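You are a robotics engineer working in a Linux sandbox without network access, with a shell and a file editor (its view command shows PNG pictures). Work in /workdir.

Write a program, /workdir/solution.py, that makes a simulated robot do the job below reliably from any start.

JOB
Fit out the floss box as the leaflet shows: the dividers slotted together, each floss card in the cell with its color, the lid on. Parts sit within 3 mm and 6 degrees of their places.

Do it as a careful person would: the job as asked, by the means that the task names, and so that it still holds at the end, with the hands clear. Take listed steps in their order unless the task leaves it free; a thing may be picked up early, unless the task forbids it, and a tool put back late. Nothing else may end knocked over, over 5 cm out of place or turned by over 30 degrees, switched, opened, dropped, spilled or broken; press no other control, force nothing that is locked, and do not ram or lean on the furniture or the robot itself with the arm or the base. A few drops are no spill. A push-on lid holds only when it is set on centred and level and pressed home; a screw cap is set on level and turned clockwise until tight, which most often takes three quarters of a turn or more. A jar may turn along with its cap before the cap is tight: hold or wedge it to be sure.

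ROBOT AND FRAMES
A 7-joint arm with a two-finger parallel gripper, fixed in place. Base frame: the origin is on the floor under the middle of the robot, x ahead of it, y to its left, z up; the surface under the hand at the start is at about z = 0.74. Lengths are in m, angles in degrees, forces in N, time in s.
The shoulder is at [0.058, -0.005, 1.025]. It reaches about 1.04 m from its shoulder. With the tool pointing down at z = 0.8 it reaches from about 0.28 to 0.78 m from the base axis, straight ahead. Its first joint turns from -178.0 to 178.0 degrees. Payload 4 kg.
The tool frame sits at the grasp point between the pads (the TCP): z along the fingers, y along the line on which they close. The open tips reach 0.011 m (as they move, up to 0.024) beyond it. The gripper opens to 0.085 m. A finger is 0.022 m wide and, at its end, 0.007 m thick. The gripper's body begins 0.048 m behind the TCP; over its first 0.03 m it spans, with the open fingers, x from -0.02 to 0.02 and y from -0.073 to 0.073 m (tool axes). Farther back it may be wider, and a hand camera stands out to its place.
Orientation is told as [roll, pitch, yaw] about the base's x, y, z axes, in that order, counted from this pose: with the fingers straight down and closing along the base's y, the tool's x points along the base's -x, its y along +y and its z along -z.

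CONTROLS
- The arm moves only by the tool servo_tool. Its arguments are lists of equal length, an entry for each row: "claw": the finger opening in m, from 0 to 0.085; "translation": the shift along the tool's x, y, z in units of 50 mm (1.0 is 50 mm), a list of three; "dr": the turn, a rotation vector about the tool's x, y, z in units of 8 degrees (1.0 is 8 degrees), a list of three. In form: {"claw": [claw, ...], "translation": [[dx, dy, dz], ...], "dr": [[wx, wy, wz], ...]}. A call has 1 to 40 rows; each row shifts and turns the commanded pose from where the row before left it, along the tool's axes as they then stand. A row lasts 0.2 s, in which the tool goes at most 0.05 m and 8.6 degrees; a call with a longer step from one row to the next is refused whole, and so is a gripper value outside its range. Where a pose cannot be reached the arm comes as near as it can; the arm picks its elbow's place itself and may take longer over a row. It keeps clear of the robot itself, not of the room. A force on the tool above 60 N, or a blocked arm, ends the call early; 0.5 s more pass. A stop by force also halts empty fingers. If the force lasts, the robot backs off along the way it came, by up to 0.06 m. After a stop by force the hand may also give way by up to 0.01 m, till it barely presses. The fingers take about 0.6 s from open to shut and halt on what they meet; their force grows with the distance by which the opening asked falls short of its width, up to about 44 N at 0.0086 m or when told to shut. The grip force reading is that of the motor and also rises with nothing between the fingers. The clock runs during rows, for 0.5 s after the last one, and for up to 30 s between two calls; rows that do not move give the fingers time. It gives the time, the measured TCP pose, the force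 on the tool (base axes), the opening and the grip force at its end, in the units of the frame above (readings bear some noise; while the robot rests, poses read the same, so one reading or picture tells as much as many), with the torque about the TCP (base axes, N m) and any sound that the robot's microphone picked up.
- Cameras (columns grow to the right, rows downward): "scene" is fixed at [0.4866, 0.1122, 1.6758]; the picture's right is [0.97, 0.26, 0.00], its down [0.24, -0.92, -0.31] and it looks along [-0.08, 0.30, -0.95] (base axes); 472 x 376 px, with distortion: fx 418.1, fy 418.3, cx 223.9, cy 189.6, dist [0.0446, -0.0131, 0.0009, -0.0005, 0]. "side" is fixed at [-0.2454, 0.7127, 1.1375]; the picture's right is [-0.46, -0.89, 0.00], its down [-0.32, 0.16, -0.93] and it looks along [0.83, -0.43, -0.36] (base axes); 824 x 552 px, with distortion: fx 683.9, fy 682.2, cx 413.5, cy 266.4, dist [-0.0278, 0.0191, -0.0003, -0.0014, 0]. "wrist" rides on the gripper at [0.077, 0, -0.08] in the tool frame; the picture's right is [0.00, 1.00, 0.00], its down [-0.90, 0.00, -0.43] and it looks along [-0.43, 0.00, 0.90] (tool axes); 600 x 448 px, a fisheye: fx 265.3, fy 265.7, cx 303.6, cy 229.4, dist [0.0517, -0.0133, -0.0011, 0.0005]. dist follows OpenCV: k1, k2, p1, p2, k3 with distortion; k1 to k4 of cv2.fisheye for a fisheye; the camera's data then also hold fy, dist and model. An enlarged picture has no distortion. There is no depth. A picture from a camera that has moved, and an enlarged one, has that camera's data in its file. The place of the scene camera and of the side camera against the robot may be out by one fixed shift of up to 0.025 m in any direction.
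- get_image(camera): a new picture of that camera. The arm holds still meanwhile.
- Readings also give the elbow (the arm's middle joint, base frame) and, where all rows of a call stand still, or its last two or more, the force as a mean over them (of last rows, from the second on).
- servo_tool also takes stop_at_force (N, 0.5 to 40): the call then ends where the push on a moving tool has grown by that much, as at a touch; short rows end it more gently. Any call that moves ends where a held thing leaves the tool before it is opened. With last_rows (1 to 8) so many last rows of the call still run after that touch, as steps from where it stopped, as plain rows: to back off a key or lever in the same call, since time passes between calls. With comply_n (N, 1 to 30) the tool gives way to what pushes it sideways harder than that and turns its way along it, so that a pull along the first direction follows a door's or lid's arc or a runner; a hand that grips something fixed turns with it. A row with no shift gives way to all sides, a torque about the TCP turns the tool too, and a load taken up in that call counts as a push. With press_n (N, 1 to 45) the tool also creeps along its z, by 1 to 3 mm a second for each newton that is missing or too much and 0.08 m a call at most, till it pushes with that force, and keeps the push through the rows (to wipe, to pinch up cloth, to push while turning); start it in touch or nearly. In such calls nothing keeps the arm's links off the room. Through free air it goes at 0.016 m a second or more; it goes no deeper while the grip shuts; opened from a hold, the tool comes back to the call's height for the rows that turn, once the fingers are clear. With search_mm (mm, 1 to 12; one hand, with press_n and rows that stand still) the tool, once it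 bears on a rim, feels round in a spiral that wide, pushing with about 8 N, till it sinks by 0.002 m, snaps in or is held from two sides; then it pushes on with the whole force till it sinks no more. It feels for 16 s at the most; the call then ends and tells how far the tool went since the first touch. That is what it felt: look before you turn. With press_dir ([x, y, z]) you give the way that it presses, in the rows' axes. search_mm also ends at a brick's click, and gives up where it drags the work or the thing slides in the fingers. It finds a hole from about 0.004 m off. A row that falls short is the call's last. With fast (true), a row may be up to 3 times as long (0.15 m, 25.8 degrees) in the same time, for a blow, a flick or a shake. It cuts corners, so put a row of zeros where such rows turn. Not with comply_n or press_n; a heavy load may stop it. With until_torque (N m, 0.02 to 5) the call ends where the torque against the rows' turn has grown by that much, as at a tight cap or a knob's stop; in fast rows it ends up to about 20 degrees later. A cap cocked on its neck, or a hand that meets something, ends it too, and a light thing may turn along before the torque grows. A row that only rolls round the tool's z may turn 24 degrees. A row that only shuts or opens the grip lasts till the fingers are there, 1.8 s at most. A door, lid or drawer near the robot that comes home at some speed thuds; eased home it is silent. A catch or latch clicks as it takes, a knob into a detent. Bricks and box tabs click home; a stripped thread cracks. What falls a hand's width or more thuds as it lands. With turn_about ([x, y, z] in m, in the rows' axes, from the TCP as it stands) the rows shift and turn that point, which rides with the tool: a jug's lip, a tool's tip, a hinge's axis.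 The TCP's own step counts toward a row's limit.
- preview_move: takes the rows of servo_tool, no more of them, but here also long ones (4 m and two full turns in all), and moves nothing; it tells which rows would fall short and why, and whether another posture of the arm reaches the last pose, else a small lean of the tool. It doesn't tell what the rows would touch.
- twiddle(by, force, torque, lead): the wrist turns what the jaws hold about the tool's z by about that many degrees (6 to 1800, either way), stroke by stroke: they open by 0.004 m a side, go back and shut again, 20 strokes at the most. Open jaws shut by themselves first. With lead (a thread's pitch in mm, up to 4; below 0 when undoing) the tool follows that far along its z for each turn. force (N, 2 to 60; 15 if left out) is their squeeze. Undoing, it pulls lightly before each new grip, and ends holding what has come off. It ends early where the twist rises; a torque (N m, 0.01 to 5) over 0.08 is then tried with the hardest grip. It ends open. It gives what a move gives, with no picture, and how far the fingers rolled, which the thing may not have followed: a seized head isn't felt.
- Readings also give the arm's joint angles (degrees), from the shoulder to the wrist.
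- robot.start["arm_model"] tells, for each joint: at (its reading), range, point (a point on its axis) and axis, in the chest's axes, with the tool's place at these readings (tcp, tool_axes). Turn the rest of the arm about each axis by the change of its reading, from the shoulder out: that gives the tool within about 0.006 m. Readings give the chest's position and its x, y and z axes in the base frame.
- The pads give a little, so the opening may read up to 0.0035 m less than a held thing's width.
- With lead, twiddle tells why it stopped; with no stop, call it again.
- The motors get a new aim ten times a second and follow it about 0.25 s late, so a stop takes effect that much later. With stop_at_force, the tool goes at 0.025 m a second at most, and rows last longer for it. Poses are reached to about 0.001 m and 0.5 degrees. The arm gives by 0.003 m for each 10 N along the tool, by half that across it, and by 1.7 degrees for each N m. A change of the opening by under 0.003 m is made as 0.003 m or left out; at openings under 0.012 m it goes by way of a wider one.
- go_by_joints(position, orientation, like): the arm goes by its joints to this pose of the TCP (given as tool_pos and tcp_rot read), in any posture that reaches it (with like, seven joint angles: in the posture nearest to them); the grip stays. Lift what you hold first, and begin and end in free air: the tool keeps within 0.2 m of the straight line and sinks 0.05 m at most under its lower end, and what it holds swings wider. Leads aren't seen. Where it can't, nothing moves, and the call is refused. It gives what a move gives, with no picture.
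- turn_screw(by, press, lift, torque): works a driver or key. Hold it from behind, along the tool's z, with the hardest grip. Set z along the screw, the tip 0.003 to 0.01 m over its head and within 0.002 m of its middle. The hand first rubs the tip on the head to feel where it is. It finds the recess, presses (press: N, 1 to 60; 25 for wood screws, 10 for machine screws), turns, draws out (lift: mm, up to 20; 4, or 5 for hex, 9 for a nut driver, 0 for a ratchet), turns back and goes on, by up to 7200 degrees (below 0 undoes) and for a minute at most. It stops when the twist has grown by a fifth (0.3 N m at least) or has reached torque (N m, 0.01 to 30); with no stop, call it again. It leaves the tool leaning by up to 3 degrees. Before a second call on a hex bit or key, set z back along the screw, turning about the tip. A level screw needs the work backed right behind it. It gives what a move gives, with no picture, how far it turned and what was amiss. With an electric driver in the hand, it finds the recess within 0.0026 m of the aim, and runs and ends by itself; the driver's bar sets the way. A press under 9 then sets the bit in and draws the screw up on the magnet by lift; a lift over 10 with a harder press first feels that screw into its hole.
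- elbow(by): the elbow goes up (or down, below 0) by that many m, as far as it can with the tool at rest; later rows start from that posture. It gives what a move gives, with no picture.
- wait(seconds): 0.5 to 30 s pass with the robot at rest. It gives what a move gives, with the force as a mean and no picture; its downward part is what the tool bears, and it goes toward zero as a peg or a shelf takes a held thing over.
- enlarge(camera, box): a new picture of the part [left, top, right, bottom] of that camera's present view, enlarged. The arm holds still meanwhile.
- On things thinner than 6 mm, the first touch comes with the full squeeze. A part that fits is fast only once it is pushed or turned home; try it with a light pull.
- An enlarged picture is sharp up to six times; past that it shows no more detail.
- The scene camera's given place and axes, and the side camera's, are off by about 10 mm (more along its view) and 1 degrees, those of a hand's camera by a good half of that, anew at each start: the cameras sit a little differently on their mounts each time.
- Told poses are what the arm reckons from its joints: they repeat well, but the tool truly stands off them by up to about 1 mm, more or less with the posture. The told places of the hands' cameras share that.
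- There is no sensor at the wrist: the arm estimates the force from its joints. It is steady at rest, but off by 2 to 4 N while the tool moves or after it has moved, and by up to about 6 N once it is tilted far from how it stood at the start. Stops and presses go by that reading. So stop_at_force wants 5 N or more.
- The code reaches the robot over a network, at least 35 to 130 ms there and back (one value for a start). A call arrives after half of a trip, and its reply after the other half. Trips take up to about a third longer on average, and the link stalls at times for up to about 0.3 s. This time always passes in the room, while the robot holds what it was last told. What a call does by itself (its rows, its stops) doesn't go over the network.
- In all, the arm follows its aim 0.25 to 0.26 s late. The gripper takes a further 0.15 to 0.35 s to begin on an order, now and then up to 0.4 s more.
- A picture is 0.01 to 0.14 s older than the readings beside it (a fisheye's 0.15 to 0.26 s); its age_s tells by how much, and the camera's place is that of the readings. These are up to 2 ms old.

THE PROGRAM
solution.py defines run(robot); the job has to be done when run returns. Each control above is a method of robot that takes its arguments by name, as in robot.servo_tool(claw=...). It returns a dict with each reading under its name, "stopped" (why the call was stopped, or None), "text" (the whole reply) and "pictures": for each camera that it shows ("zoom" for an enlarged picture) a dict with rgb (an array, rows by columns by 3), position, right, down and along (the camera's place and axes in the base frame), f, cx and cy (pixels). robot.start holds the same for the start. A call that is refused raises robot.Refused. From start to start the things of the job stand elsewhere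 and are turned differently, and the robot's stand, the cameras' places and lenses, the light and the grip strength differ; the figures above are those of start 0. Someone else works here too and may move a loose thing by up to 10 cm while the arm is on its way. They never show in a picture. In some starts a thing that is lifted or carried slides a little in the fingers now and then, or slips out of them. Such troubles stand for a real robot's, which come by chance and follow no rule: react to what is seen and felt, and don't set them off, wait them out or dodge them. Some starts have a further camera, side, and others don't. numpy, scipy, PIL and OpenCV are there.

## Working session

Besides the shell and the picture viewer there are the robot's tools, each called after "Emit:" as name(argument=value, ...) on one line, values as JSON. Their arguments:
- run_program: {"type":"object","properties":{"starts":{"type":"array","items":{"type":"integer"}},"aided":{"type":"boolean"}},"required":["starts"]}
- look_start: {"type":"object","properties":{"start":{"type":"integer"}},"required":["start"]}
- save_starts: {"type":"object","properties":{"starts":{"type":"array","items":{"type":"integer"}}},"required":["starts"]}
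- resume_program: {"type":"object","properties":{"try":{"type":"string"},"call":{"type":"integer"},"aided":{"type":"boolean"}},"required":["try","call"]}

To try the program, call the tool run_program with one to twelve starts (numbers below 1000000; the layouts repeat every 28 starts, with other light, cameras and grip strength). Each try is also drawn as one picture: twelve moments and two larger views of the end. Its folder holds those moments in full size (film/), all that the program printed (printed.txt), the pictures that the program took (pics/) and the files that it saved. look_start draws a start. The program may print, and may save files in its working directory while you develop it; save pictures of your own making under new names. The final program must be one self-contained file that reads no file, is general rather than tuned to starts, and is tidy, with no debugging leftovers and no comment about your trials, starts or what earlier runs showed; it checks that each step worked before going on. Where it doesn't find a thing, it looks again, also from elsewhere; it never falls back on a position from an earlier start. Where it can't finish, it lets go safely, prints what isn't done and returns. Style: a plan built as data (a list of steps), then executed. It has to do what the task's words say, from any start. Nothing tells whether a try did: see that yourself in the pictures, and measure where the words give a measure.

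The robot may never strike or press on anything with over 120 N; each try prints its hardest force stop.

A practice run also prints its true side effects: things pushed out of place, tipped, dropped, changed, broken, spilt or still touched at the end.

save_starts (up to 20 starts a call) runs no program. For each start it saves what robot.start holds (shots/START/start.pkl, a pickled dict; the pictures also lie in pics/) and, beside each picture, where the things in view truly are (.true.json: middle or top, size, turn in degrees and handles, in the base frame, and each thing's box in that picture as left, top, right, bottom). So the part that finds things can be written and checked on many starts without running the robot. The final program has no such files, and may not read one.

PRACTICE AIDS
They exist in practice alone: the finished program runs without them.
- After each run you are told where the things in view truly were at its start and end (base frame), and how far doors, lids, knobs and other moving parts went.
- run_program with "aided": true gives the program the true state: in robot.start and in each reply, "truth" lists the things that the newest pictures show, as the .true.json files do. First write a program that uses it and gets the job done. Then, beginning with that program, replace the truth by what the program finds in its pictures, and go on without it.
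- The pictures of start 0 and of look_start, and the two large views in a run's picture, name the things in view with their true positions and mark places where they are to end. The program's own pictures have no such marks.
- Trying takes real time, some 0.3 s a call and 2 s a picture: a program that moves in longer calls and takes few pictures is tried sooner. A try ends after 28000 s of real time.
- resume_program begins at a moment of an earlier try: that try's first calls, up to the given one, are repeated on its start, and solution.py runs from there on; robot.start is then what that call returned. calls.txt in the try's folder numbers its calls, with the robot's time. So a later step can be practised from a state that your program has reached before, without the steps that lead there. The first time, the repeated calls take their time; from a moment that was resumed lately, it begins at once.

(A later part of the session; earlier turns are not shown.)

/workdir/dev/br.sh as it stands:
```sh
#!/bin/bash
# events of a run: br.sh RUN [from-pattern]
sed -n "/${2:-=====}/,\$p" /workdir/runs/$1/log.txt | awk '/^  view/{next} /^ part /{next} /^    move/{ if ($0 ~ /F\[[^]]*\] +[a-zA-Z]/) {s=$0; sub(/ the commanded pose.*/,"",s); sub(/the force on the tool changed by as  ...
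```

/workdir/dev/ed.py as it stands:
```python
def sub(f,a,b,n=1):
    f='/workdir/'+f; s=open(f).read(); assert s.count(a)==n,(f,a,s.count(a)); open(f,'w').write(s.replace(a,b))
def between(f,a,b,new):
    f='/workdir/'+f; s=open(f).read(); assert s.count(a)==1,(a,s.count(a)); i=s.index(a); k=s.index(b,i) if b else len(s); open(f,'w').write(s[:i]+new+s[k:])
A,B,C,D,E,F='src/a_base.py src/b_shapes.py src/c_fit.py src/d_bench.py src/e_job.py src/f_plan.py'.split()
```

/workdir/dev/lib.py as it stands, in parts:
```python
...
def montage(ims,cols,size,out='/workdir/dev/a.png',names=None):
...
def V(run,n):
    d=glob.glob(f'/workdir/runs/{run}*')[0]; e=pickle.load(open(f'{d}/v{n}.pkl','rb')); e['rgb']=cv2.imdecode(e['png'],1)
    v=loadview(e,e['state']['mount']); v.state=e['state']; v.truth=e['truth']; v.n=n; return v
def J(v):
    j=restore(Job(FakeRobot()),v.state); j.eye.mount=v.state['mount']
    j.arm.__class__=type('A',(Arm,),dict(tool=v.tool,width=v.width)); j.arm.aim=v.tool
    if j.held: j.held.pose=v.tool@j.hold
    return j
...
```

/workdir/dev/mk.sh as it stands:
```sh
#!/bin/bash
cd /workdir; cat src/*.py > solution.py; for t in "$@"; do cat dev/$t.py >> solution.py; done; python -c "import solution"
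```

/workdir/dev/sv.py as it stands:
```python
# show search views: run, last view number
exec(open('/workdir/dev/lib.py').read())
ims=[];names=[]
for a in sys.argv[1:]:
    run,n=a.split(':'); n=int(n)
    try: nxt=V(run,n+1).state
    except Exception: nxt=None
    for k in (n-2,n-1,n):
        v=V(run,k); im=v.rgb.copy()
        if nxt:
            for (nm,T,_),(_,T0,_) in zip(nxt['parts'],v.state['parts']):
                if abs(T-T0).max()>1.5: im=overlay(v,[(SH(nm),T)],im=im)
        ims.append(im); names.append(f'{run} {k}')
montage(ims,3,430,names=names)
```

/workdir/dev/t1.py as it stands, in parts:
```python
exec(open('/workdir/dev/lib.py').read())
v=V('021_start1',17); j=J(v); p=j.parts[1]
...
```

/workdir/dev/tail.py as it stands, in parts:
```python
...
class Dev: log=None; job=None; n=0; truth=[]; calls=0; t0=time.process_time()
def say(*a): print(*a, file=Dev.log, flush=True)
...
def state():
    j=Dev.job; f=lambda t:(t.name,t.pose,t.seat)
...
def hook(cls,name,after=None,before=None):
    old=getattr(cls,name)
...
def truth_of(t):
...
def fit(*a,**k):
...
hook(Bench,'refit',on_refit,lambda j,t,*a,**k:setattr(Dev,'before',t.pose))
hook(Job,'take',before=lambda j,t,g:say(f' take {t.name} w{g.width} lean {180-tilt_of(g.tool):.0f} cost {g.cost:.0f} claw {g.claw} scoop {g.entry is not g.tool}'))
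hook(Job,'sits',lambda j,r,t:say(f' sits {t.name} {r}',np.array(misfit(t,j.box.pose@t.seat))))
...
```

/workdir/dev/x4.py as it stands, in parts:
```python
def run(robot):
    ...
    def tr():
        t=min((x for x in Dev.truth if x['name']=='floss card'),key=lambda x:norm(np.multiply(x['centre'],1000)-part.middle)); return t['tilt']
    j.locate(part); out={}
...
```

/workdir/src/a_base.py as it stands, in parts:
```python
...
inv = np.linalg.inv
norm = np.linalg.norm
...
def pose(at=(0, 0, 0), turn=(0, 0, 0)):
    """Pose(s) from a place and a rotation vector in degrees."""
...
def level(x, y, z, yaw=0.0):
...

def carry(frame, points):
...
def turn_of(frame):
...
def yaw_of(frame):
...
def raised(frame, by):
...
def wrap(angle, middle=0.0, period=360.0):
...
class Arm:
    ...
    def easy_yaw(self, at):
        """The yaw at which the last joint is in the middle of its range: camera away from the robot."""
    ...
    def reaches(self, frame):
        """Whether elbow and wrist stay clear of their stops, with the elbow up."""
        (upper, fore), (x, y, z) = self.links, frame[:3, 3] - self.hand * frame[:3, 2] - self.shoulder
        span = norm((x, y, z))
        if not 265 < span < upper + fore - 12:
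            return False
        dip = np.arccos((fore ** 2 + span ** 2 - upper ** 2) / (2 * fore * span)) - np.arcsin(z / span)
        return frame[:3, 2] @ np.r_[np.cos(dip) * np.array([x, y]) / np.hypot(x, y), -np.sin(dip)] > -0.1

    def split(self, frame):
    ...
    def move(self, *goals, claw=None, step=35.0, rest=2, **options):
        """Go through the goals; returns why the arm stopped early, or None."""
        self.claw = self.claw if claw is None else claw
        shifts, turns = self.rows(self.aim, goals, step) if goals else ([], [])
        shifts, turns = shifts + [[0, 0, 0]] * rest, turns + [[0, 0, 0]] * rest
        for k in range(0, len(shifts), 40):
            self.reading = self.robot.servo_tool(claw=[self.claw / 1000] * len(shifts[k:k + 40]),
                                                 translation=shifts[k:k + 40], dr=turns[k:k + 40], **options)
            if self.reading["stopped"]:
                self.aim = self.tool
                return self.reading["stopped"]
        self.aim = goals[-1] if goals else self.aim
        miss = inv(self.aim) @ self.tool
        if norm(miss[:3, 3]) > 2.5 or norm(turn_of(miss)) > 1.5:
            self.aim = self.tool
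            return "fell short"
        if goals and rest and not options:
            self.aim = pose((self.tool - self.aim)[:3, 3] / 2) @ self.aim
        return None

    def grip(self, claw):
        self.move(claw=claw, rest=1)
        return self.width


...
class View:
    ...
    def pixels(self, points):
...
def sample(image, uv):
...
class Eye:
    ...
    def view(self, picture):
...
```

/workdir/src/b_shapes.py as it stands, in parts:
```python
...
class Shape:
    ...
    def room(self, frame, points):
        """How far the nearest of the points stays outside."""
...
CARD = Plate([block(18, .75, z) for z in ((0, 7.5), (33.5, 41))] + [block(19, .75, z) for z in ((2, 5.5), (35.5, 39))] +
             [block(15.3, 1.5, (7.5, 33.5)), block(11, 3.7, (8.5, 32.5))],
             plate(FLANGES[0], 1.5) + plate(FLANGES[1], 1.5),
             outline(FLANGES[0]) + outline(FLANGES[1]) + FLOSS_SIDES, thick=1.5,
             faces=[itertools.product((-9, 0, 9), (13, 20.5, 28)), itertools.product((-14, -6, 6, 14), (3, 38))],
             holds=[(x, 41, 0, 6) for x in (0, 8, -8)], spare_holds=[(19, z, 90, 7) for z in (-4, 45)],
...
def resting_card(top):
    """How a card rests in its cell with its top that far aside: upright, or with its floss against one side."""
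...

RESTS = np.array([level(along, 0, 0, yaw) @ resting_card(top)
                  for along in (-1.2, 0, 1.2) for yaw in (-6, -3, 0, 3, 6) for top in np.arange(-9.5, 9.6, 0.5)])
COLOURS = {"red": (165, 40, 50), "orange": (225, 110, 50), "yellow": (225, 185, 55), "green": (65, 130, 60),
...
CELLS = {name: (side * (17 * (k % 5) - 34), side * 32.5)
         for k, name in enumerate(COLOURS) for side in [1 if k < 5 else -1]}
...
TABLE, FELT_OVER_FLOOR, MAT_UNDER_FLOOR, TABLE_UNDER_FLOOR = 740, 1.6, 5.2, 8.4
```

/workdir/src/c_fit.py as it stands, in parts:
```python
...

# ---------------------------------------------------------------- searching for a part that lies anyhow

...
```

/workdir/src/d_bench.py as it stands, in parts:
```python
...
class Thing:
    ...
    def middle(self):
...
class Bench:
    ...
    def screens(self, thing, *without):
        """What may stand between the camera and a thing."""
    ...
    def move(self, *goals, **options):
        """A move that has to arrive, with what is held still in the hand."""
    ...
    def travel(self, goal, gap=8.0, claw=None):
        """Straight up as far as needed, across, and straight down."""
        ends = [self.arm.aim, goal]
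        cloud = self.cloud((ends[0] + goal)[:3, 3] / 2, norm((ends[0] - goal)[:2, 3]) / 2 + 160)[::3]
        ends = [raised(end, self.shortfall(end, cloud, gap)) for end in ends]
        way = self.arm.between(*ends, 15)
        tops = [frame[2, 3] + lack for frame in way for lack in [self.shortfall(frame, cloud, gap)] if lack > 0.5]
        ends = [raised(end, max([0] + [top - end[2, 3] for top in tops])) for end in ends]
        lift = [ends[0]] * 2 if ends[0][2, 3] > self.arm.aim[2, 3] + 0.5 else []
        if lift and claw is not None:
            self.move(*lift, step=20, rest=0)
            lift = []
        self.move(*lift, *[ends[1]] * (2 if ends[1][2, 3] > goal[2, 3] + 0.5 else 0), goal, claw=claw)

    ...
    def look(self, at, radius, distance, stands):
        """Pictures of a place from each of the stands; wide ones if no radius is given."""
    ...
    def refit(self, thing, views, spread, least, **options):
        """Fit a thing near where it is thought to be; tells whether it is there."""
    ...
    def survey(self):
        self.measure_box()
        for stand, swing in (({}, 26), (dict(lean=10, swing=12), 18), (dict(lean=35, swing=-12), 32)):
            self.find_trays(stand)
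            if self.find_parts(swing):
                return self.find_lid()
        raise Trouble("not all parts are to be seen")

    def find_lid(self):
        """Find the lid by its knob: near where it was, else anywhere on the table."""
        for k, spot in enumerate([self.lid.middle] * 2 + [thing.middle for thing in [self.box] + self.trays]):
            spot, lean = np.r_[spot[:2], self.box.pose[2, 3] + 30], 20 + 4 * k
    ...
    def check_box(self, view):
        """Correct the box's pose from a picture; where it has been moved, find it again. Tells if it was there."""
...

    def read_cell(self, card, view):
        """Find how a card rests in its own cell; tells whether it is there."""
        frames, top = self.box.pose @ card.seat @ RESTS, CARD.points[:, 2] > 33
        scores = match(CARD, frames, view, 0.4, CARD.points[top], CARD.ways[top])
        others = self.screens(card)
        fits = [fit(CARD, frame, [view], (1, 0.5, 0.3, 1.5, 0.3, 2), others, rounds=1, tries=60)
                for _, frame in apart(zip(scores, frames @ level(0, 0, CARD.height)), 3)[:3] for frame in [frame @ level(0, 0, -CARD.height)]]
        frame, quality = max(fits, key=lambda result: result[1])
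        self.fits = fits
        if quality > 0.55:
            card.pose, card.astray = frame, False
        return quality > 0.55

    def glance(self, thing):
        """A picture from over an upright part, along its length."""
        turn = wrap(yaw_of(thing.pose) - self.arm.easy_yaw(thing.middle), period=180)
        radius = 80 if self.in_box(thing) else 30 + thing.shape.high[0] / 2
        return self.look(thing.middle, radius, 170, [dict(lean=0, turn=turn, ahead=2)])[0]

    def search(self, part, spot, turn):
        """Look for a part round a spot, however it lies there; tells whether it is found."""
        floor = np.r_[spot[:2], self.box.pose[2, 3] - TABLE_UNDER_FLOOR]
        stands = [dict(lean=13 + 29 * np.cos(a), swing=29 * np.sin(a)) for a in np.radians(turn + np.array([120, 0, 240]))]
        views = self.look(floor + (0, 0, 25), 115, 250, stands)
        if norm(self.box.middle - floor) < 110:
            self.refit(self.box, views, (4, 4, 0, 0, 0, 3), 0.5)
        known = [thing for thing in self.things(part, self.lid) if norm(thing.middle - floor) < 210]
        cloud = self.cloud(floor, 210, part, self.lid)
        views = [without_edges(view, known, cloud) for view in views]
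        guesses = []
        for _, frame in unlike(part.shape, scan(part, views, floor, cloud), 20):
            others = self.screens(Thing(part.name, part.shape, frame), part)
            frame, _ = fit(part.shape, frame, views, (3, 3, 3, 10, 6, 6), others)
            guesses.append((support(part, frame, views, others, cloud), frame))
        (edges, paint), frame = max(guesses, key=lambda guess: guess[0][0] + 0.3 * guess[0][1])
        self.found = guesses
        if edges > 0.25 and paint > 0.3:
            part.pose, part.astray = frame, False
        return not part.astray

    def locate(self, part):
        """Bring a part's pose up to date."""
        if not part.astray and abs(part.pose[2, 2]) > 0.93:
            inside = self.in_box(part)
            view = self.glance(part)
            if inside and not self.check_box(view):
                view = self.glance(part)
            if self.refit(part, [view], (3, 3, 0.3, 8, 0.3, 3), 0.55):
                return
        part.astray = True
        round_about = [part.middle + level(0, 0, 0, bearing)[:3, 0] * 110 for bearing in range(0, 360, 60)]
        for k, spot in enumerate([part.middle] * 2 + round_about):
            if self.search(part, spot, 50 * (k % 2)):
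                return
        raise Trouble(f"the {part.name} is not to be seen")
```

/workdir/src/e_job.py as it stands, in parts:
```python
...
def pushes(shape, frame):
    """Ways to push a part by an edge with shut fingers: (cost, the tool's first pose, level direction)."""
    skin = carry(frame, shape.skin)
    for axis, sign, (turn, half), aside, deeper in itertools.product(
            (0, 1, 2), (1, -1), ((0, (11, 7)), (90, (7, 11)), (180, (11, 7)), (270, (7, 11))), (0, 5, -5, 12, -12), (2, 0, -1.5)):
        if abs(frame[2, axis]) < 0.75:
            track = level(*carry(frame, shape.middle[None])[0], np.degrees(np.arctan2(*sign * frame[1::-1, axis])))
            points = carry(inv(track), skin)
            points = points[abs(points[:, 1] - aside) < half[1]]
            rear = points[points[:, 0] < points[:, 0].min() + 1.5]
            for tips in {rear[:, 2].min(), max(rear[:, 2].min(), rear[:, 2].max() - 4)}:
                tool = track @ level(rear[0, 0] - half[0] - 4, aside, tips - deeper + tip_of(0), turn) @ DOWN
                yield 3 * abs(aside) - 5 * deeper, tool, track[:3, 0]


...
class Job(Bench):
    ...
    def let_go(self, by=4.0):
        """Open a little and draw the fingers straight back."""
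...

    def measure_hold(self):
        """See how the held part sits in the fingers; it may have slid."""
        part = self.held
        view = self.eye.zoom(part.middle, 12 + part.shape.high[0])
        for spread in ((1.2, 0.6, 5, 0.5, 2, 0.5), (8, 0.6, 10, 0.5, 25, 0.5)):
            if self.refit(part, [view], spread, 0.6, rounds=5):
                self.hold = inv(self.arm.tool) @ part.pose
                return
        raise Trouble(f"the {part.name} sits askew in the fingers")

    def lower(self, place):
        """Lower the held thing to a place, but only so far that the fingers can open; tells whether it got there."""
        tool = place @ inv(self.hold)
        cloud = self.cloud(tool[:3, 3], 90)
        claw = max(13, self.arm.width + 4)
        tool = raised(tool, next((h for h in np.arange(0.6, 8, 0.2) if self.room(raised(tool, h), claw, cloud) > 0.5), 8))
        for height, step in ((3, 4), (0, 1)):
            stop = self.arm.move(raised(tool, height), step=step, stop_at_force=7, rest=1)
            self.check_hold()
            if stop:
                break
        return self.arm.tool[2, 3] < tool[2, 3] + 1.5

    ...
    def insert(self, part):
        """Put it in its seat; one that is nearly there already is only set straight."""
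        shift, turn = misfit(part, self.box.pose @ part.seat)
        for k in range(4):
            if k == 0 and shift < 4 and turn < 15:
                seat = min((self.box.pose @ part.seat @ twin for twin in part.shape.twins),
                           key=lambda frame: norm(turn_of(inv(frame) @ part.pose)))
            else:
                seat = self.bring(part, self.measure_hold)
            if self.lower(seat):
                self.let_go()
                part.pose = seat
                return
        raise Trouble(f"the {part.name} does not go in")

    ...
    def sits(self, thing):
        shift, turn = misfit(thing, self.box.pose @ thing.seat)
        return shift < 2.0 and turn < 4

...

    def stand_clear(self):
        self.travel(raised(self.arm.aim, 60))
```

View /workdir/dev/a.png

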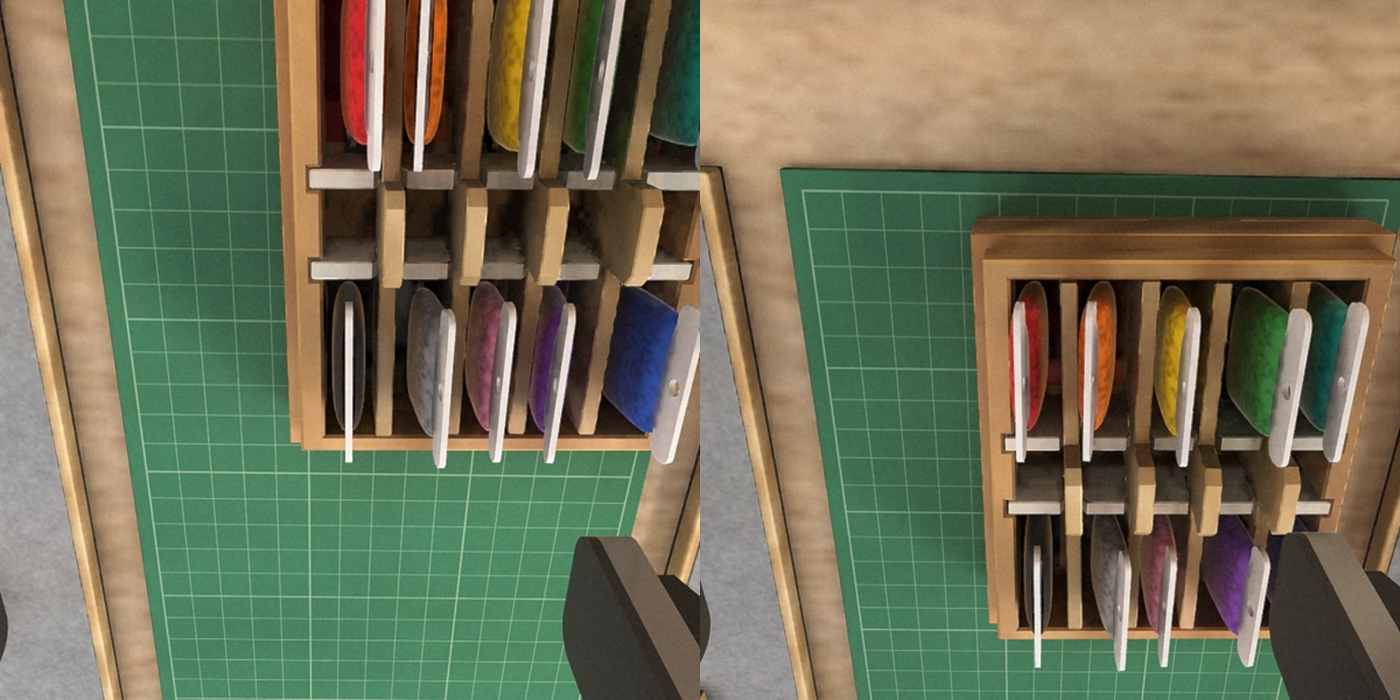

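```bash
cd /workdir && python - <<'E'
exec(open('dev/ed.py').read())
between(D,'    def read_cell(self','    def glance(self','''    def read_cell(self, card, view):
        """Find how a card rests in its own cell, by its white upper flange; tells whether it is there."""
        frames = self.box.pose @ card.seat @ RESTS
        scores = flange_contrast(frames, view, card.colours[1])
        self.fits = scores, frames
        if scores.max() > 0.3:
            card.pose, card.astray = frames[scores.argmax()], False
        return scores.max() > 0.3

''')
sub(C,'''# ---------------------------------------------------------------- searching for a part that lies anyhow''','''def flange_contrast(frames, view, white):
    """For each pose of an upright card: how much whiter its upper flange is than what lies beside it."""
    rgb = cv2.GaussianBlur(view.rgb, (0, 0), 0.8) / np.float32(white)
    whiteness = np.clip(2 * rgb.min(2) - rgb.max(2), 0, 1)
    eyes = carry(inv(frames), view.frame[None, :3, 3])[:, 0]
    foot = 7.5 * eyes[:, 1] / eyes[:, 2]
    low, high = np.minimum(foot, 0) - 0.75, np.maximum(foot, 0) + 0.75
    lines = np.stack([0 * foot - 0.35, 0 * foot + 0.35, foot, low - 0.5, high + 0.5], 1)
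    points = np.stack(np.broadcast_arrays(np.linspace(-15, 15, 11), lines[..., None], CARD.height), -1)
    found = sample(whiteness, view.pixels(carry(frames, points.reshape(len(frames), -1, 3))))
    return found.reshape(points.shape[:3]).mean(2) @ (0.35, 0.35, 0.3, -0.5, -0.5)


# ---------------------------------------------------------------- searching for a part that lies anyhow''')
sub(B,'''for along in (-1.2, 0, 1.2) for yaw in (-6, -3, 0, 3, 6) for top in np.arange(-9.5, 9.6, 0.5)])''','''for along in (0,) for yaw in np.arange(-7.5, 8, 1.5) for top in np.arange(-10, 10.1, 0.25)])''')
E
cat > dev/t16.py <<'E'
exec(open('/workdir/dev/lib.py').read())
for run,ns in (('024',(41,45,53,61,69,81,85,89,90)),('030',(2,4,6,8,10,14))):
  for n in ns:
    v=V(run,n); j=J(v); t0=time.time(); o=[]
    j.refit(j.box,[v],(4,4,0,0,0,3),.55)
    for p,(c,xy) in zip(j.parts[6:],CELLS.items()):
        was=p.seat is not None; p.seat=level(*xy,0,90); S=j.box.pose@p.seat
        ok=j.read_cell(p,v); sc,fr=j.fits; T=fr[sc.argmax()]; L=inv(S)@T; tops=carry(inv(S)@fr,np.array([[0,0,41.]]))[:,0,1]; q2=sc[abs(tops-tops[sc.argmax()])>1.6].max()
        tr=[t for t in v.truth if t['name']=='floss card' and norm(np.multiply(t['centre'],1000)-carry(S,CARD.middle[None])[0])<7]
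        o.append(f"{'*' if was else ' '}{sc.max():.2f}/{q2:.2f} {turn_of(L)[0]:+3.0f}|{tr[0]['tilt'] if tr else '-':<2}")
        if not was: p.pose=v.state['parts'][j.parts.index(p)][1]
    print(run,n,*o,f'{time.time()-t0:.1f}')
print(j.parts[6].colours)
E
python dev/t16.py
```

```text
024 41  0.22/0.16  -3|-   0.63/0.22  -3|-   0.52/0.26 -12|-   0.45/0.25 -23|-   0.23/0.10 -23|-   0.27/0.07 -23|-   0.51/0.26 -23|-   0.55/0.27 -12|-   0.64/0.25  -3|-   0.24/0.18  +0|-  0.6
024 45 *0.87/0.28  +0|0   0.35/0.19 +11|-   0.41/0.15  +3|-   0.47/0.14  +0|-   0.08/0.06  +0|-   0.04/0.04 +14|-   0.29/0.13  +0|-   0.43/0.18  +2|-   0.48/0.26 +11|-   0.57/0.27 +23|-  0.6
024 53 *0.80/0.20  +7|7  *0.52/0.40  -7|7  *0.87/0.32  +0|0   0.40/0.14 +13|-   0.09/0.08 -18|-   0.19/0.09 +15|-   0.42/0.16 +14|-   0.56/0.32 +19|-   0.53/0.30 -17|-   0.19/0.17  -5|-  0.6
024 61 *0.69/0.31  +7|7  *0.48/0.44  -7|7  *0.74/0.20  +0|0  *0.50/0.36 -11|7  *0.84/0.17  +0|0   0.33/0.13 -23|-   0.47/0.20 -20|-   0.41/0.22  -9|-   0.48/0.23  -1|-   0.17/0.16  +0|-  0.6
024 69 *0.78/0.22  +7|7  *0.51/0.49  -7|7  *0.87/0.24  +0|0  *0.71/0.36 -10|7  *0.73/0.31  +0|0  *0.55/0.38  +7|-  *0.85/0.35  +0|0   0.52/0.33 -18|-   0.64/0.24  -8|-   0.24/0.16  +0|-  0.6
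024 81 *0.78/0.16  +6|7  *0.96/0.15  -7|7  *0.82/0.15  +0|0  *0.66/0.17 -10|7  *0.07/0.06  +0|0  *0.41/0.23  +1|-  *0.63/0.32  -8|7  *0.64/0.21  +0|0  *0.39/0.11  +4|5  *0.69/0.36  +0|0  0.6
024 85 *0.78/0.20  +8|7  *0.48/0.40  -5|6  *0.86/0.20  +0|0  *0.65/0.34 +13|9  *0.65/0.17  +0|0  *0.54/0.39  +8|-  *0.60/0.38 +14|10 *0.52/0.14  +0|0  *0.52/0.41 +11|8  *0.34/0.23  +0|0  0.7
024 89 *0.69/0.30  +8|7  *0.90/0.11  -5|6  *0.74/0.19  +0|0  *0.42/0.40 +13|9  *0.47/0.32  +0|0  *0.04/0.04 +22|-  *0.46/0.25  +3|10 *0.59/0.33  +0|0  *0.40/0.18 +11|8  *0.57/0.34  +0|0  0.7
024 90 *0.66/0.20  -5|6  *0.89/0.13 -12|10 *0.75/0.17  +0|0  *0.42/0.42  +2|8  *0.51/0.29  +0|0  *0.05/0.03 -14|-  *0.50/0.35 +11|8  *0.64/0.33  +0|0  *0.45/0.37  +9|7  *0.57/0.23  +0|0  0.6
030 2 *0.73/0.12  +7|7   0.29/0.17 +11|-   0.31/0.12  +4|-   0.39/0.12  +0|-   0.07/0.05  +0|-   0.05/0.05 +23|-   0.07/0.06  +0|-   0.39/0.16  +3|-   0.41/0.22 +12|-   0.52/0.24 +19|-  0.6
030 4 *0.51/0.34 -10|11  0.25/0.14 +13|-   0.30/0.12  +5|-   0.34/0.10  +0|-   0.07/0.05  +0|-   0.04/0.03 +23|-   0.22/0.10  +0|-   0.33/0.16  +4|-   0.37/0.20 +12|-   0.48/0.23 +20|-  0.6
030 6 *0.47/0.41 -17|16  0.28/0.18 +12|-   0.32/0.12  +5|-   0.37/0.11  +0|-   0.07/0.05  +0|-   0.05/0.04 +15|-   0.15/0.11  +0|-   0.36/0.14  +3|-   0.39/0.20 +14|-   0.50/0.26 +20|-  0.6
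030 8 *0.38/0.37 -22|20  0.34/0.28 -23|-   0.32/0.13  +9|-   0.33/0.10  +2|-   0.07/0.05  +0|-   0.04/0.03 +15|-   0.30/0.11  +0|-   0.39/0.11  +1|-   0.40/0.18  +9|-   0.32/0.18  +7|-  0.6
030 10 *0.65/0.35  +7|0   0.24/0.17  +0|-   0.28/0.12  +0|-   0.31/0.14  -2|-   0.12/0.09  -2|-   0.28/0.13  -3|-   0.35/0.14  -6|-   0.36/0.14  -3|-   0.35/0.15  +0|-   0.38/0.12  +0|-  0.6
030 14 *0.39/0.37 -19|18  0.30/0.27 -19|-   0.29/0.15 +14|-   0.34/0.14  +5|-   0.08/0.07 +14|-   0.12/0.07 -17|-   0.31/0.09  +0|-   0.38/0.11  +4|-   0.39/0.16 +13|-   0.36/0.19 +11|-  0.6
[array([140.,  35.,  40.]), array([126.5, 118. , 105.5])]
```

```bash
cd /workdir && python - <<'E'
exec(open('dev/ed.py').read())
sub(C,'''    whiteness = np.clip(2 * rgb.min(2) - rgb.max(2), 0, 1)
''','''    whiteness = 3 * rgb.min(2) - 2 * rgb.max(2)
    whiteness = np.clip(whiteness / np.float32(np.percentile(whiteness, 99.5)), 0, 1)
''')
E
python dev/t16.py; python - <<'E'
exec(open('/workdir/dev/lib.py').read())
ims=[]
for r,n in (('024',53),('024',90),('030',8),('024',41)):
    v=V(r,n); rgb=cv2.GaussianBlur(v.rgb,(0,0),.8)/np.float32(v.state['colours'][6][1]); w=3*rgb.min(2)-2*rgb.max(2); ims.append(np.clip(w/np.percentile(w,99.5),0,1))
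montage(ims,4,350)
E
```

```text
024 41  0.05/0.05  +0|-   0.13/0.10  -3|-   0.11/0.08 -12|-   0.07/0.04 -23|-   0.05/0.04  +5|-   0.08/0.02 -23|-   0.18/0.09 -23|-   0.19/0.11 -12|-   0.29/0.13  -3|-   0.05/0.05  -7|-  0.7
024 45 *0.81/0.11  +0|0   0.07/0.06 +18|-   0.09/0.05  +3|-   0.13/0.05  +0|-   0.04/0.04  +0|-   0.03/0.02 -23|-   0.07/0.06  +0|-   0.19/0.06  +3|-   0.18/0.12 +13|-   0.30/0.11 +23|-  0.6
024 53 *0.78/0.05  +7|7  *0.71/0.17  -7|7  *0.83/0.12  +0|0   0.08/0.05 +13|-   0.07/0.06 -19|-   0.08/0.02 +16|-   0.11/0.07 +13|-   0.24/0.12 +19|-   0.24/0.14 -16|-   0.09/0.04 -23|-  0.6
024 61 *0.64/0.13  +7|7  *0.57/0.27  -6|7  *0.73/0.13  +0|0  *0.71/0.25 -11|7  *0.83/0.10  +0|0   0.07/0.04 -23|-   0.21/0.08 -21|-   0.15/0.09  -9|-   0.24/0.10  +0|-   0.05/0.04  -2|-  0.6
024 69 *0.77/0.15  +7|7  *0.65/0.21  -6|7  *0.88/0.10  +0|0  *0.83/0.14 -10|7  *0.78/0.13  +0|0  *0.76/0.19  +7|-  *0.87/0.12  +0|0   0.16/0.12 -18|-   0.27/0.07  -7|-   0.05/0.03 -11|-  0.6
024 81 *0.94/0.09  +6|7  *0.94/0.16  -7|7  *0.82/0.09  +0|0  *0.65/0.10 -10|7  *0.05/0.04  -1|0  *0.45/0.26  +8|-  *0.69/0.10  -9|7  *0.71/0.10  +0|0  *0.62/0.15  +4|5  *0.79/0.16  +0|0  0.6
024 85 *0.80/0.11  +7|7  *0.69/0.18  -5|6  *0.91/0.09  +0|0  *0.81/0.17 +13|9  *0.63/0.13  +0|0  *0.76/0.20  +8|-  *0.78/0.22 +14|10 *0.79/0.08  +0|0  *0.64/0.22 +10|8  *0.61/0.19  +0|0  0.7
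024 89 *0.88/0.13  +7|7  *0.86/0.09  -5|6  *0.78/0.13  +0|0  *0.55/0.31 +13|9  *0.68/0.21  +0|0  *0.03/0.02 +22|-  *0.37/0.28  +3|10 *0.68/0.10  +0|0  *0.63/0.19 +10|8  *0.67/0.15  +0|0  0.6
024 90 *0.77/0.10  -5|6  *0.90/0.10 -12|10 *0.79/0.11  +0|0  *0.55/0.31  +9|8  *0.68/0.20  +0|0  *0.05/0.04 -14|-  *0.62/0.26 +10|8  *0.70/0.10  +0|0  *0.64/0.14  +8|7  *0.66/0.18  +0|0  0.6
030 2 *0.86/0.09  +7|7   0.04/0.04 +19|-   0.06/0.04  +4|-   0.07/0.05  +0|-   0.04/0.04  +0|-   0.03/0.03  +7|-   0.08/0.04  +0|-   0.13/0.03  +3|-   0.12/0.08 +12|-   0.19/0.08 +20|-  0.6
030 4 *0.73/0.16 -10|11  0.04/0.03 +20|-   0.05/0.03  +5|-   0.07/0.06  +0|-   0.04/0.04  +0|-   0.03/0.02 +23|-   0.05/0.04 +19|-   0.12/0.03  +4|-   0.12/0.08 +14|-   0.18/0.09 +22|-  0.6
030 6 *0.71/0.28 -16|16  0.06/0.04 +19|-   0.06/0.04  +5|-   0.07/0.05  +0|-   0.04/0.04  +0|-   0.03/0.03 +15|-   0.08/0.04 +22|-   0.12/0.03  +4|-   0.11/0.06 +15|-   0.18/0.08 +21|-  0.6
030 8 *0.66/0.29 -20|20  0.05/0.04 +18|-   0.06/0.05  +9|-   0.06/0.05  +2|-   0.04/0.04  +0|-   0.03/0.02 -13|-   0.05/0.05  +0|-   0.13/0.03  +1|-   0.11/0.08  +9|-   0.13/0.07  +7|-  0.6
030 10 *0.57/0.22  +7|0   0.03/0.02  +0|-   0.03/0.02  +0|-   0.04/0.03  -2|-   0.02/0.01 -17|-   0.03/0.01  -3|-   0.10/0.04  -7|-   0.10/0.04  -4|-   0.10/0.05  +0|-   0.12/0.05  +0|-  0.6
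030 14 *0.62/0.29 -18|18  0.04/0.04  -8|-   0.05/0.04 +14|-   0.07/0.07  +5|-   0.05/0.04 -11|-   0.07/0.04 -12|-   0.05/0.01  +0|-   0.13/0.03  +4|-   0.11/0.07 +14|-   0.14/0.08 +11|-  0.6
[array([140.,  35.,  40.]), array([126.5, 118. , 105.5])]
```

View /workdir/dev/a.png

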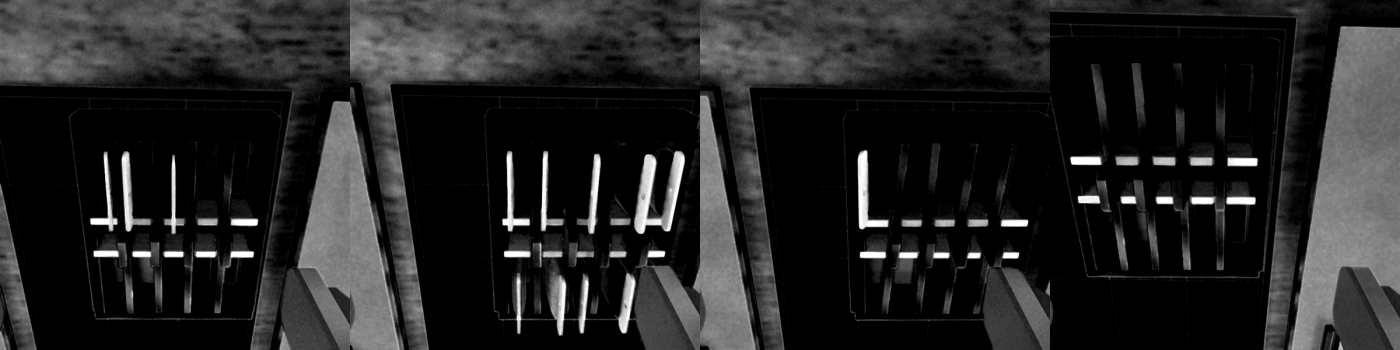

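```bash
cd /workdir && python - <<'E'
exec(open('dev/ed.py').read())
sub(B,'''RESTS = np.array([level(along, 0, 0, yaw) @ resting_card(top)
                  for along in (0,) for yaw in np.arange(-7.5, 8, 1.5) for top in np.arange(-10, 10.1, 0.25)])''','''RESTS = np.array([level(0, 0, 0, yaw) @ resting_card(top)
                  for yaw in np.arange(-9, 9.1, 1) for top in np.arange(-10, 10.1, 0.25)])''')
between(D,'    def read_cell(self','    def glance(self','''    def by_seat(self, part):
        """Whether a part is in or over its seat, as far as is known."""
        return part.seat is not None and norm((part.middle - (self.box.pose @ part.seat)[:3, 3])[:2]) < 9

    def read_seat(self, part, view):
        """Find how a part rests in its seat; tells whether it is there."""
        seat = self.box.pose @ part.seat
        if part.shape is CARD:
            scores = flange_contrast(seat @ RESTS, view, part.colours[1])
            frame, there = seat @ RESTS[scores.argmax()], scores.max() > 0.42
        else:
            frame, quality = fit(part.shape, seat, [view], (1.5, 1.5, 2, 6, 2, 2), self.screens(part))
            there = quality > 0.6
        if there:
            part.pose, part.astray = frame, False
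        return there

''')
between(D,'    def glance(self','    def search(self','''    def glance(self, shape, frame):
        """A picture from over an upright part, along its length."""
        middle = carry(frame, shape.middle[None])[0]
        turn = wrap(yaw_of(frame) - self.arm.easy_yaw(middle), period=180)
        radius = 80 if norm(middle - self.box.middle) < 70 else 30 + shape.high[0] / 2
        return self.look(middle, radius, 170, [dict(lean=0, turn=turn, ahead=2)])[0]

    def look_in_box(self, part):
        """Look for a part in its seat, and at the cards next to it; tells whether it is there."""
        view = self.glance(part.shape, self.box.pose @ part.seat)
        if not self.check_box(view):
            view = self.glance(part.shape, self.box.pose @ part.seat)
        for other in self.parts:
            if other is not part and other.shape is CARD and self.by_seat(other) and norm(other.seat - part.seat) < 20:
                self.read_seat(other, view)
        return self.read_seat(part, view)

''')
between(D,'''        if not part.astray and abs(part.pose[2, 2]) > 0.93:''','''        part.astray = True
        round''','''        if self.by_seat(part):
            if self.look_in_box(part):
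                return
        elif not part.astray and abs(part.pose[2, 2]) > 0.93:
            if self.refit(part, [self.glance(part.shape, part.pose)], (3, 3, 0.3, 8, 0.3, 3), 0.55):
                return
''')
sub(A,'''        return frame[:3, 2] @ np.r_[np.cos(dip) * np.array([x, y]) / np.hypot(x, y), -np.sin(dip)] > -0.1
''','''        forearm = level(0, 0, 0, np.degrees(np.arctan2(y, x))) @ pose(turn=(0, np.degrees(dip), 0))
        along, _, above = frame[:3, 2] @ forearm[:3, :3]
        return along > -0.1 and above < -0.15
''')
sub(A,'''        """Whether elbow and wrist stay clear of their stops, with the elbow up."""''','''        """Whether the joints stay clear of their stops, with the elbow up and the wrist bent down."""''')
sub(A,'''        if goals and rest and not options:''','''        if goals and rest:''')
sub(A,'''    def grip(self, claw):''','''    def wound_up(self):
        roll, bend, _ = self.reading["joint angles"][4:]
        return abs(roll) > 110 or bend < 0

    def unwind(self, at):
        """Go to a place by the joints, into the usual posture."""
        yaw = self.easy_yaw(at)
        self.reading = self.robot.go_by_joints(position=np.divide(at, 1000).tolist(), orientation=[0, 0, wrap(yaw)],
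                                               like=[wrap(yaw + 180), 30, 0, 90, 0, 60, 0])
        self.aim = self.tool

    def grip(self, claw):''')
sub(D,'''        ends = [self.arm.aim, goal]
''','''        if self.arm.wound_up() and not self.held:
            self.arm.move(raised(self.arm.aim, max(0, TABLE + 280 - self.arm.aim[2, 3])))
            self.arm.unwind(np.r_[500 * goal[:2, 3] / norm(goal[:2, 3]), TABLE + 280])
        ends = [self.arm.aim, goal]
''')
sub(E,'''            rear = points[points[:, 0] < points[:, 0].min() + 1.5]
            for tips in {rear[:, 2].min(), max(rear[:, 2].min(), rear[:, 2].max() - 4)}:''','''            rear = points[points[:, 0] < points[:, 0].min(initial=0) + 1.5]
            for tips in {rear[:, 2].min(), max(rear[:, 2].min(), rear[:, 2].max() - 4)} if len(rear) else ():''')
sub(E,'''    def measure_hold(self):''','''    def cage(self):
        """A card tips easily as the grip opens: close the fingers loosely round it, so that it settles upright."""
        self.held = None
        for claw in (3.4, 3.4, 4):
            self.arm.grip(8)
            if 2.2 < self.arm.grip(claw) < 4.3:
                break
        self.arm.move(self.arm.aim @ pose((0, 0, -8)), step=2, rest=0)

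    def measure_hold(self):''')
sub(E,'''        claw = max(13, self.arm.width + 4)
        tool = raised(tool, next((h for h in np.arange(0.6, 8, 0.2) if self.room(raised(tool, h), claw, cloud) > 0.5), 8))''','''        claw = max(11, self.arm.width + 4)
        tool = raised(tool, next((h for h in np.arange(0.8, 8, 0.2) if self.room(raised(tool, h), claw, cloud) > 1), 8))''')
sub(E,'''                self.let_go()
                part.pose = seat''','''                self.cage() if part.shape is CARD else self.let_go()
                part.pose = seat''')
sub(E,'''        return shift < 2.0 and turn < 4''','''        return shift < 2.2 and turn < 4.8''')
between(E,'''        self.find_lid()
        self.sits(self.lid)''','''    def stand_clear''','''        self.find_lid()
        self.sits(self.lid)
        for part in self.parts[6:]:
            self.look_in_box(part)

''')
sub('dev/tail.py','''hook(Job,'take',''','''hook(Bench,'read_seat',lambda j,r,t,v:say(f"  read {t.name} v{v.n} {r} q{Dev.contrast if t.shape is CARD else Dev.last[1]:.2f}",(inv(j.box.pose@t.seat)@t.pose)[:3,3],turn_of(inv(j.box.pose@t.seat)@t.pose),truth_of(t)))
_fc=flange_contrast
def flange_contrast(*a):
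    r=_fc(*a); Dev.contrast=r.max(); return r
hook(Arm,'unwind',before=lambda a,at:say(' UNWIND',a.reading['joint angles']))
hook(Job,'take',''')
sub('dev/br.sh','''/^  refit/&&/True/&&!/lid/{next}''','''/^  (refit|read)/&&/True/&&!/lid/{next} /^ take/&&/scoop False/&&/lean 0 /{next} /^ sits/&&/True/&&!/lid/{next}''')
E
dev/mk.sh tail
```

```text
(no output)
```

Emit:
run_program(starts=[0], aided=true)

```text
start 0: the program ran to its end; ended at 522 s after 208 calls; force stops 0; side effects: none; picture: runs/032_start0/film.png
truly, at the start (base frame, m): floss box middle [0.47, 0.414, 0.758], turned -45.0 degrees; comb strip middle [0.619, 0.145, 0.762], turned 45.0 degrees; comb strip middle [0.649, 0.115, 0.762], turned 45.0 degrees; tab divider middle [0.499, 0.265, 0.769], turned -45.0 degrees; tab divider middle [0.529, 0.235, 0.769], turned -45.0 degrees; tab divider middle [0.558, 0.205, 0.769], turned -45.0 degrees; tab divider middle [0.588, 0.176, 0.769], turned -45.0 degrees; floss card middle [0.337, 0.604, 0.77], turned -45.0 degrees; floss card middle [0.237, 0.569, 0.77], turned -45.0 degrees; floss card middle [0.402, 0.538, 0.77], turned -45.0 degrees; floss card middle [0.272, 0.669, 0.77], turned -45.0 degrees; floss card middle [0.302, 0.504, 0.77], turned -45.0 degrees; floss card middle [0.27, 0.536, 0.77], turned -45.0 degrees; floss card middle [0.369, 0.571, 0.77], turned -45.0 degrees; floss card middle [0.335, 0.471, 0.77], turned -45.0 degrees; floss card middle [0.304, 0.636, 0.77], turned -45.0 degrees
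truly, at the end (base frame, m): floss box middle [0.47, 0.414, 0.758], turned -45.0 degrees; comb strip middle [0.478, 0.421, 0.76], turned 135.0 degrees; comb strip middle [0.463, 0.406, 0.76], turned 135.0 degrees; tab divider middle [0.452, 0.432, 0.767], turned -45.0 degrees; tab divider middle [0.464, 0.42, 0.767], turned -45.0 degrees; tab divider middle [0.638, 0.339, 0.785], turned -26.0 degrees; tab divider middle [0.588, 0.176, 0.769], turned -45.0 degrees; floss card middle [0.337, 0.604, 0.77], turned -45.0 degrees; floss card middle [0.237, 0.569, 0.77], turned -45.0 degrees; floss card middle [0.402, 0.538, 0.77], turned -45.0 degrees; floss card middle [0.272, 0.669, 0.77], turned -45.0 degrees; floss card middle [0.302, 0.504, 0.77], turned -45.0 degrees; floss card middle [0.27, 0.536, 0.77], turned -45.0 degrees; floss card middle [0.369, 0.571, 0.77], turned -45.0 degrees; floss card middle [0.335, 0.471, 0.77], turned -45.0 degrees; floss card middle [0.304, 0.636, 0.77], turned -45.0 degrees
Stopped at 'tab divider 3': the fingers missed the tab divider. Not done: tab divider 3, tab divider 4, red card, orange card, yellow card, green card, teal card, blue card, purple card, pink card, grey card, black card, check of the contents, lid
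```

```bash
cd /workdir; dev/br.sh 032_start0 | cut -c1-170 | grep -v "^=====" | tail -50; sed -n '/===== lid/,$p' runs/032_start0/log.txt | grep -v "refit box\|view" | cut -c1-170 | head -50
```

```text
 box [469.8 413.6 748.9] y-45.2 t0.0 ERR[-0.2 -0.4  0.4] ty-45.0 tt0 mount [ 9.9 -0.9 12.5] [-0.5  0.4  0.2]
 lid [668.4 307.2 750.4] y44.7 t0.7 0.7305141687393188
 move c94 t155.0 [538.  255.6 842. ] [-0.2  0.2  0.  16.5] e[  62.1 -151.9   -6. ] w0.0 j[17 57  4] F[-0.1, -1.4, 0.0] stopped in row 4: the held thing left the tool;
TROUBLE the tab divider slipped out
 search tab divider 3 v32 at [537.9 255.5] True 0.52/0.59 0.52/0.59 0.51/0.59 0.34/0.57 [560.8 206.7 757.9] y44.9 t89.5 ERR[-0.6  0.1  0.1] ty126.0 tt90 cpu 36
 lid [668.3 307.3 750.4] y44.7 t0.7 0.7107569575309753
 take tab divider w38 lean 1 cost 1 claw 54 scoop False
 shelve tab divider call 110
 search tab divider 3 v37 at [633.7 342.1] True 0.58/0.78 0.58/0.78 0.57/0.78 0.57/0.78 [647.5 329.2 784.7] y45.1 t89.2 ERR[-1.  -0.4 -0.1] ty-22.0 tt90 cpu 62
 take tab divider w4 lean 50 cost 34 claw 20 scoop True
TROUBLE the fingers missed the tab divider
 search tab divider 3 v40 at [634.  342.6] True 0.59/0.78 0.58/0.78 0.58/0.78 0.58/0.78 [649.5 327.3 785.1] y45.3 t89.6 ERR[-1.  -0.3  0.2] ty-24.0 tt90 cpu 85
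 take tab divider w4 lean 50 cost 45 claw 20 scoop True
TROUBLE the fingers missed the tab divider
 search tab divider 3 v43 at [636.  340.7] True 0.57/0.77 0.57/0.77 0.57/0.77 0.57/0.77 [650.  327.1 785.2] y-134.4 t90.6 ERR[-0.5 -0.6 -0.1] ty-24.0 tt90 cpu 110
 take tab divider w4 lean 50 cost 40 claw 20 scoop True
TROUBLE the fingers missed the tab divider
 search tab divider 3 v46 at [636.5 340.4] True 0.58/0.75 0.58/0.75 0.57/0.75 0.57/0.75 [651.9 324.7 785.1] y45.7 t90.1 ERR[-0.7 -0.   0.1] ty-22.0 tt90 cpu 133
 lid [668.5 307.4 750.2] y44.7 t1.1 0.6236597299575806
 shelve tab divider call 165
 search tab divider 3 v51 at [633.5 342.2] True 0.56/0.77 0.56/0.77 0.56/0.77 0.56/0.77 [647.5 328.7 785.1] y44.2 t90.1 ERR[-0.8 -0.7  0.1] ty-27.0 tt90 cpu 157
 take tab divider w4 lean 50 cost 39 claw 20 scoop True
TROUBLE the fingers missed the tab divider
 search tab divider 3 v54 at [634.2 342.3] True 0.58/0.77 0.58/0.77 0.58/0.77 0.58/0.77 [649.4 326.5 785.1] y-135.9 t90.2 ERR[-0.9 -0.9  0. ] ty-26.0 tt90 cpu 179
 take tab divider w4 lean 50 cost 42 claw 20 scoop True
TROUBLE the fingers missed the tab divider
 search tab divider 3 v57 at [636.1 340.1] True 0.60/0.79 0.59/0.79 0.59/0.79 0.59/0.79 [649.7 326.  784.9] y44.1 t90.0 ERR[-0.5 -0.3 -0. ] ty-27.0 tt90 cpu 202
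 take tab divider w4 lean 50 cost 39 claw 20 scoop True
TROUBLE the fingers missed the tab divider
TROUBLE the fingers missed the tab divider
END cpu 202
```

```bash
cd /workdir && grep -A8 -m1 "lean 50" runs/032_start0/log.txt | cut -c1-170; ls runs/032_start0 | grep -v pkl; ls runs/032_start0/pics | sed -n '100,112p' | tr '\n' ' '; python dev/sv.py 032:37
```

```text
 take tab divider w4 lean 50 cost 34 claw 20 scoop True
    move c123 t248.8 [601.3 373.8 814.3] [-35.3 -35.5  -0.   10.3] e[-0.5 -1.   0.3] w20.4 j[ 49  76 -30] F[-1.8, -2.2, 0.9]  
    move c124 t250.5 [614.1 362.5 800.3] [-35.3 -35.5  -0.   11.7] e[ 0.4 -0.4  0.4] w20.4 j[ 50  74 -31] F[-3.4, 0.4, 2.0]  
    move c125 t252.7 [614.4 362.6 819.2] [-35.2 -35.5  -0.   11.7] e[-0.2  0.6 -0.3] w20.4 j[ 49  75 -29] F[-1.4, -2.2, -0.3]  
    move c126 t253.9 [614.4 362.6 819.2] [-35.2 -35.5  -0.   11.7] e w0.0 j[ 49  75 -29] F[-1.4, -2.2, -0.3]  
TROUBLE the fingers missed the tab divider
    move c127 t255.0 [614.5 362.6 819.3] [-35.2 -35.5  -0.   11.8] e w8.0 j[ 49  75 -29] F[-1.3, -2.2, -0.3]  
    move c128 t256.4 [605.7 371.  829.8] [-35.2 -35.5  -0.   10.7] e[-0.1  0.   0.2] w8.0 j[ 49  77 -29] F[-1.0, -2.4, 0.4]  
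    move c129 t258.8 [575.1 403.7 917.2] [-20.3 -15.2  -0.   -7.6] e[ 0.2 -0.2  0.2] w85.2 j[ 32  89 -24] F[-0.8, -1.3, 0.2]  
calls.txt
film
film.png
log.txt
pics
printed.txt
solution.py
190_zoom.png 192_zoom.json 192_zoom.png 204_zoom.json 204_zoom.png 206_zoom.json 206_zoom.png 208_zoom.json 208_zoom.png 217_zoom.json 217_zoom.png 219_zoom.json 219_zoom.png 
```

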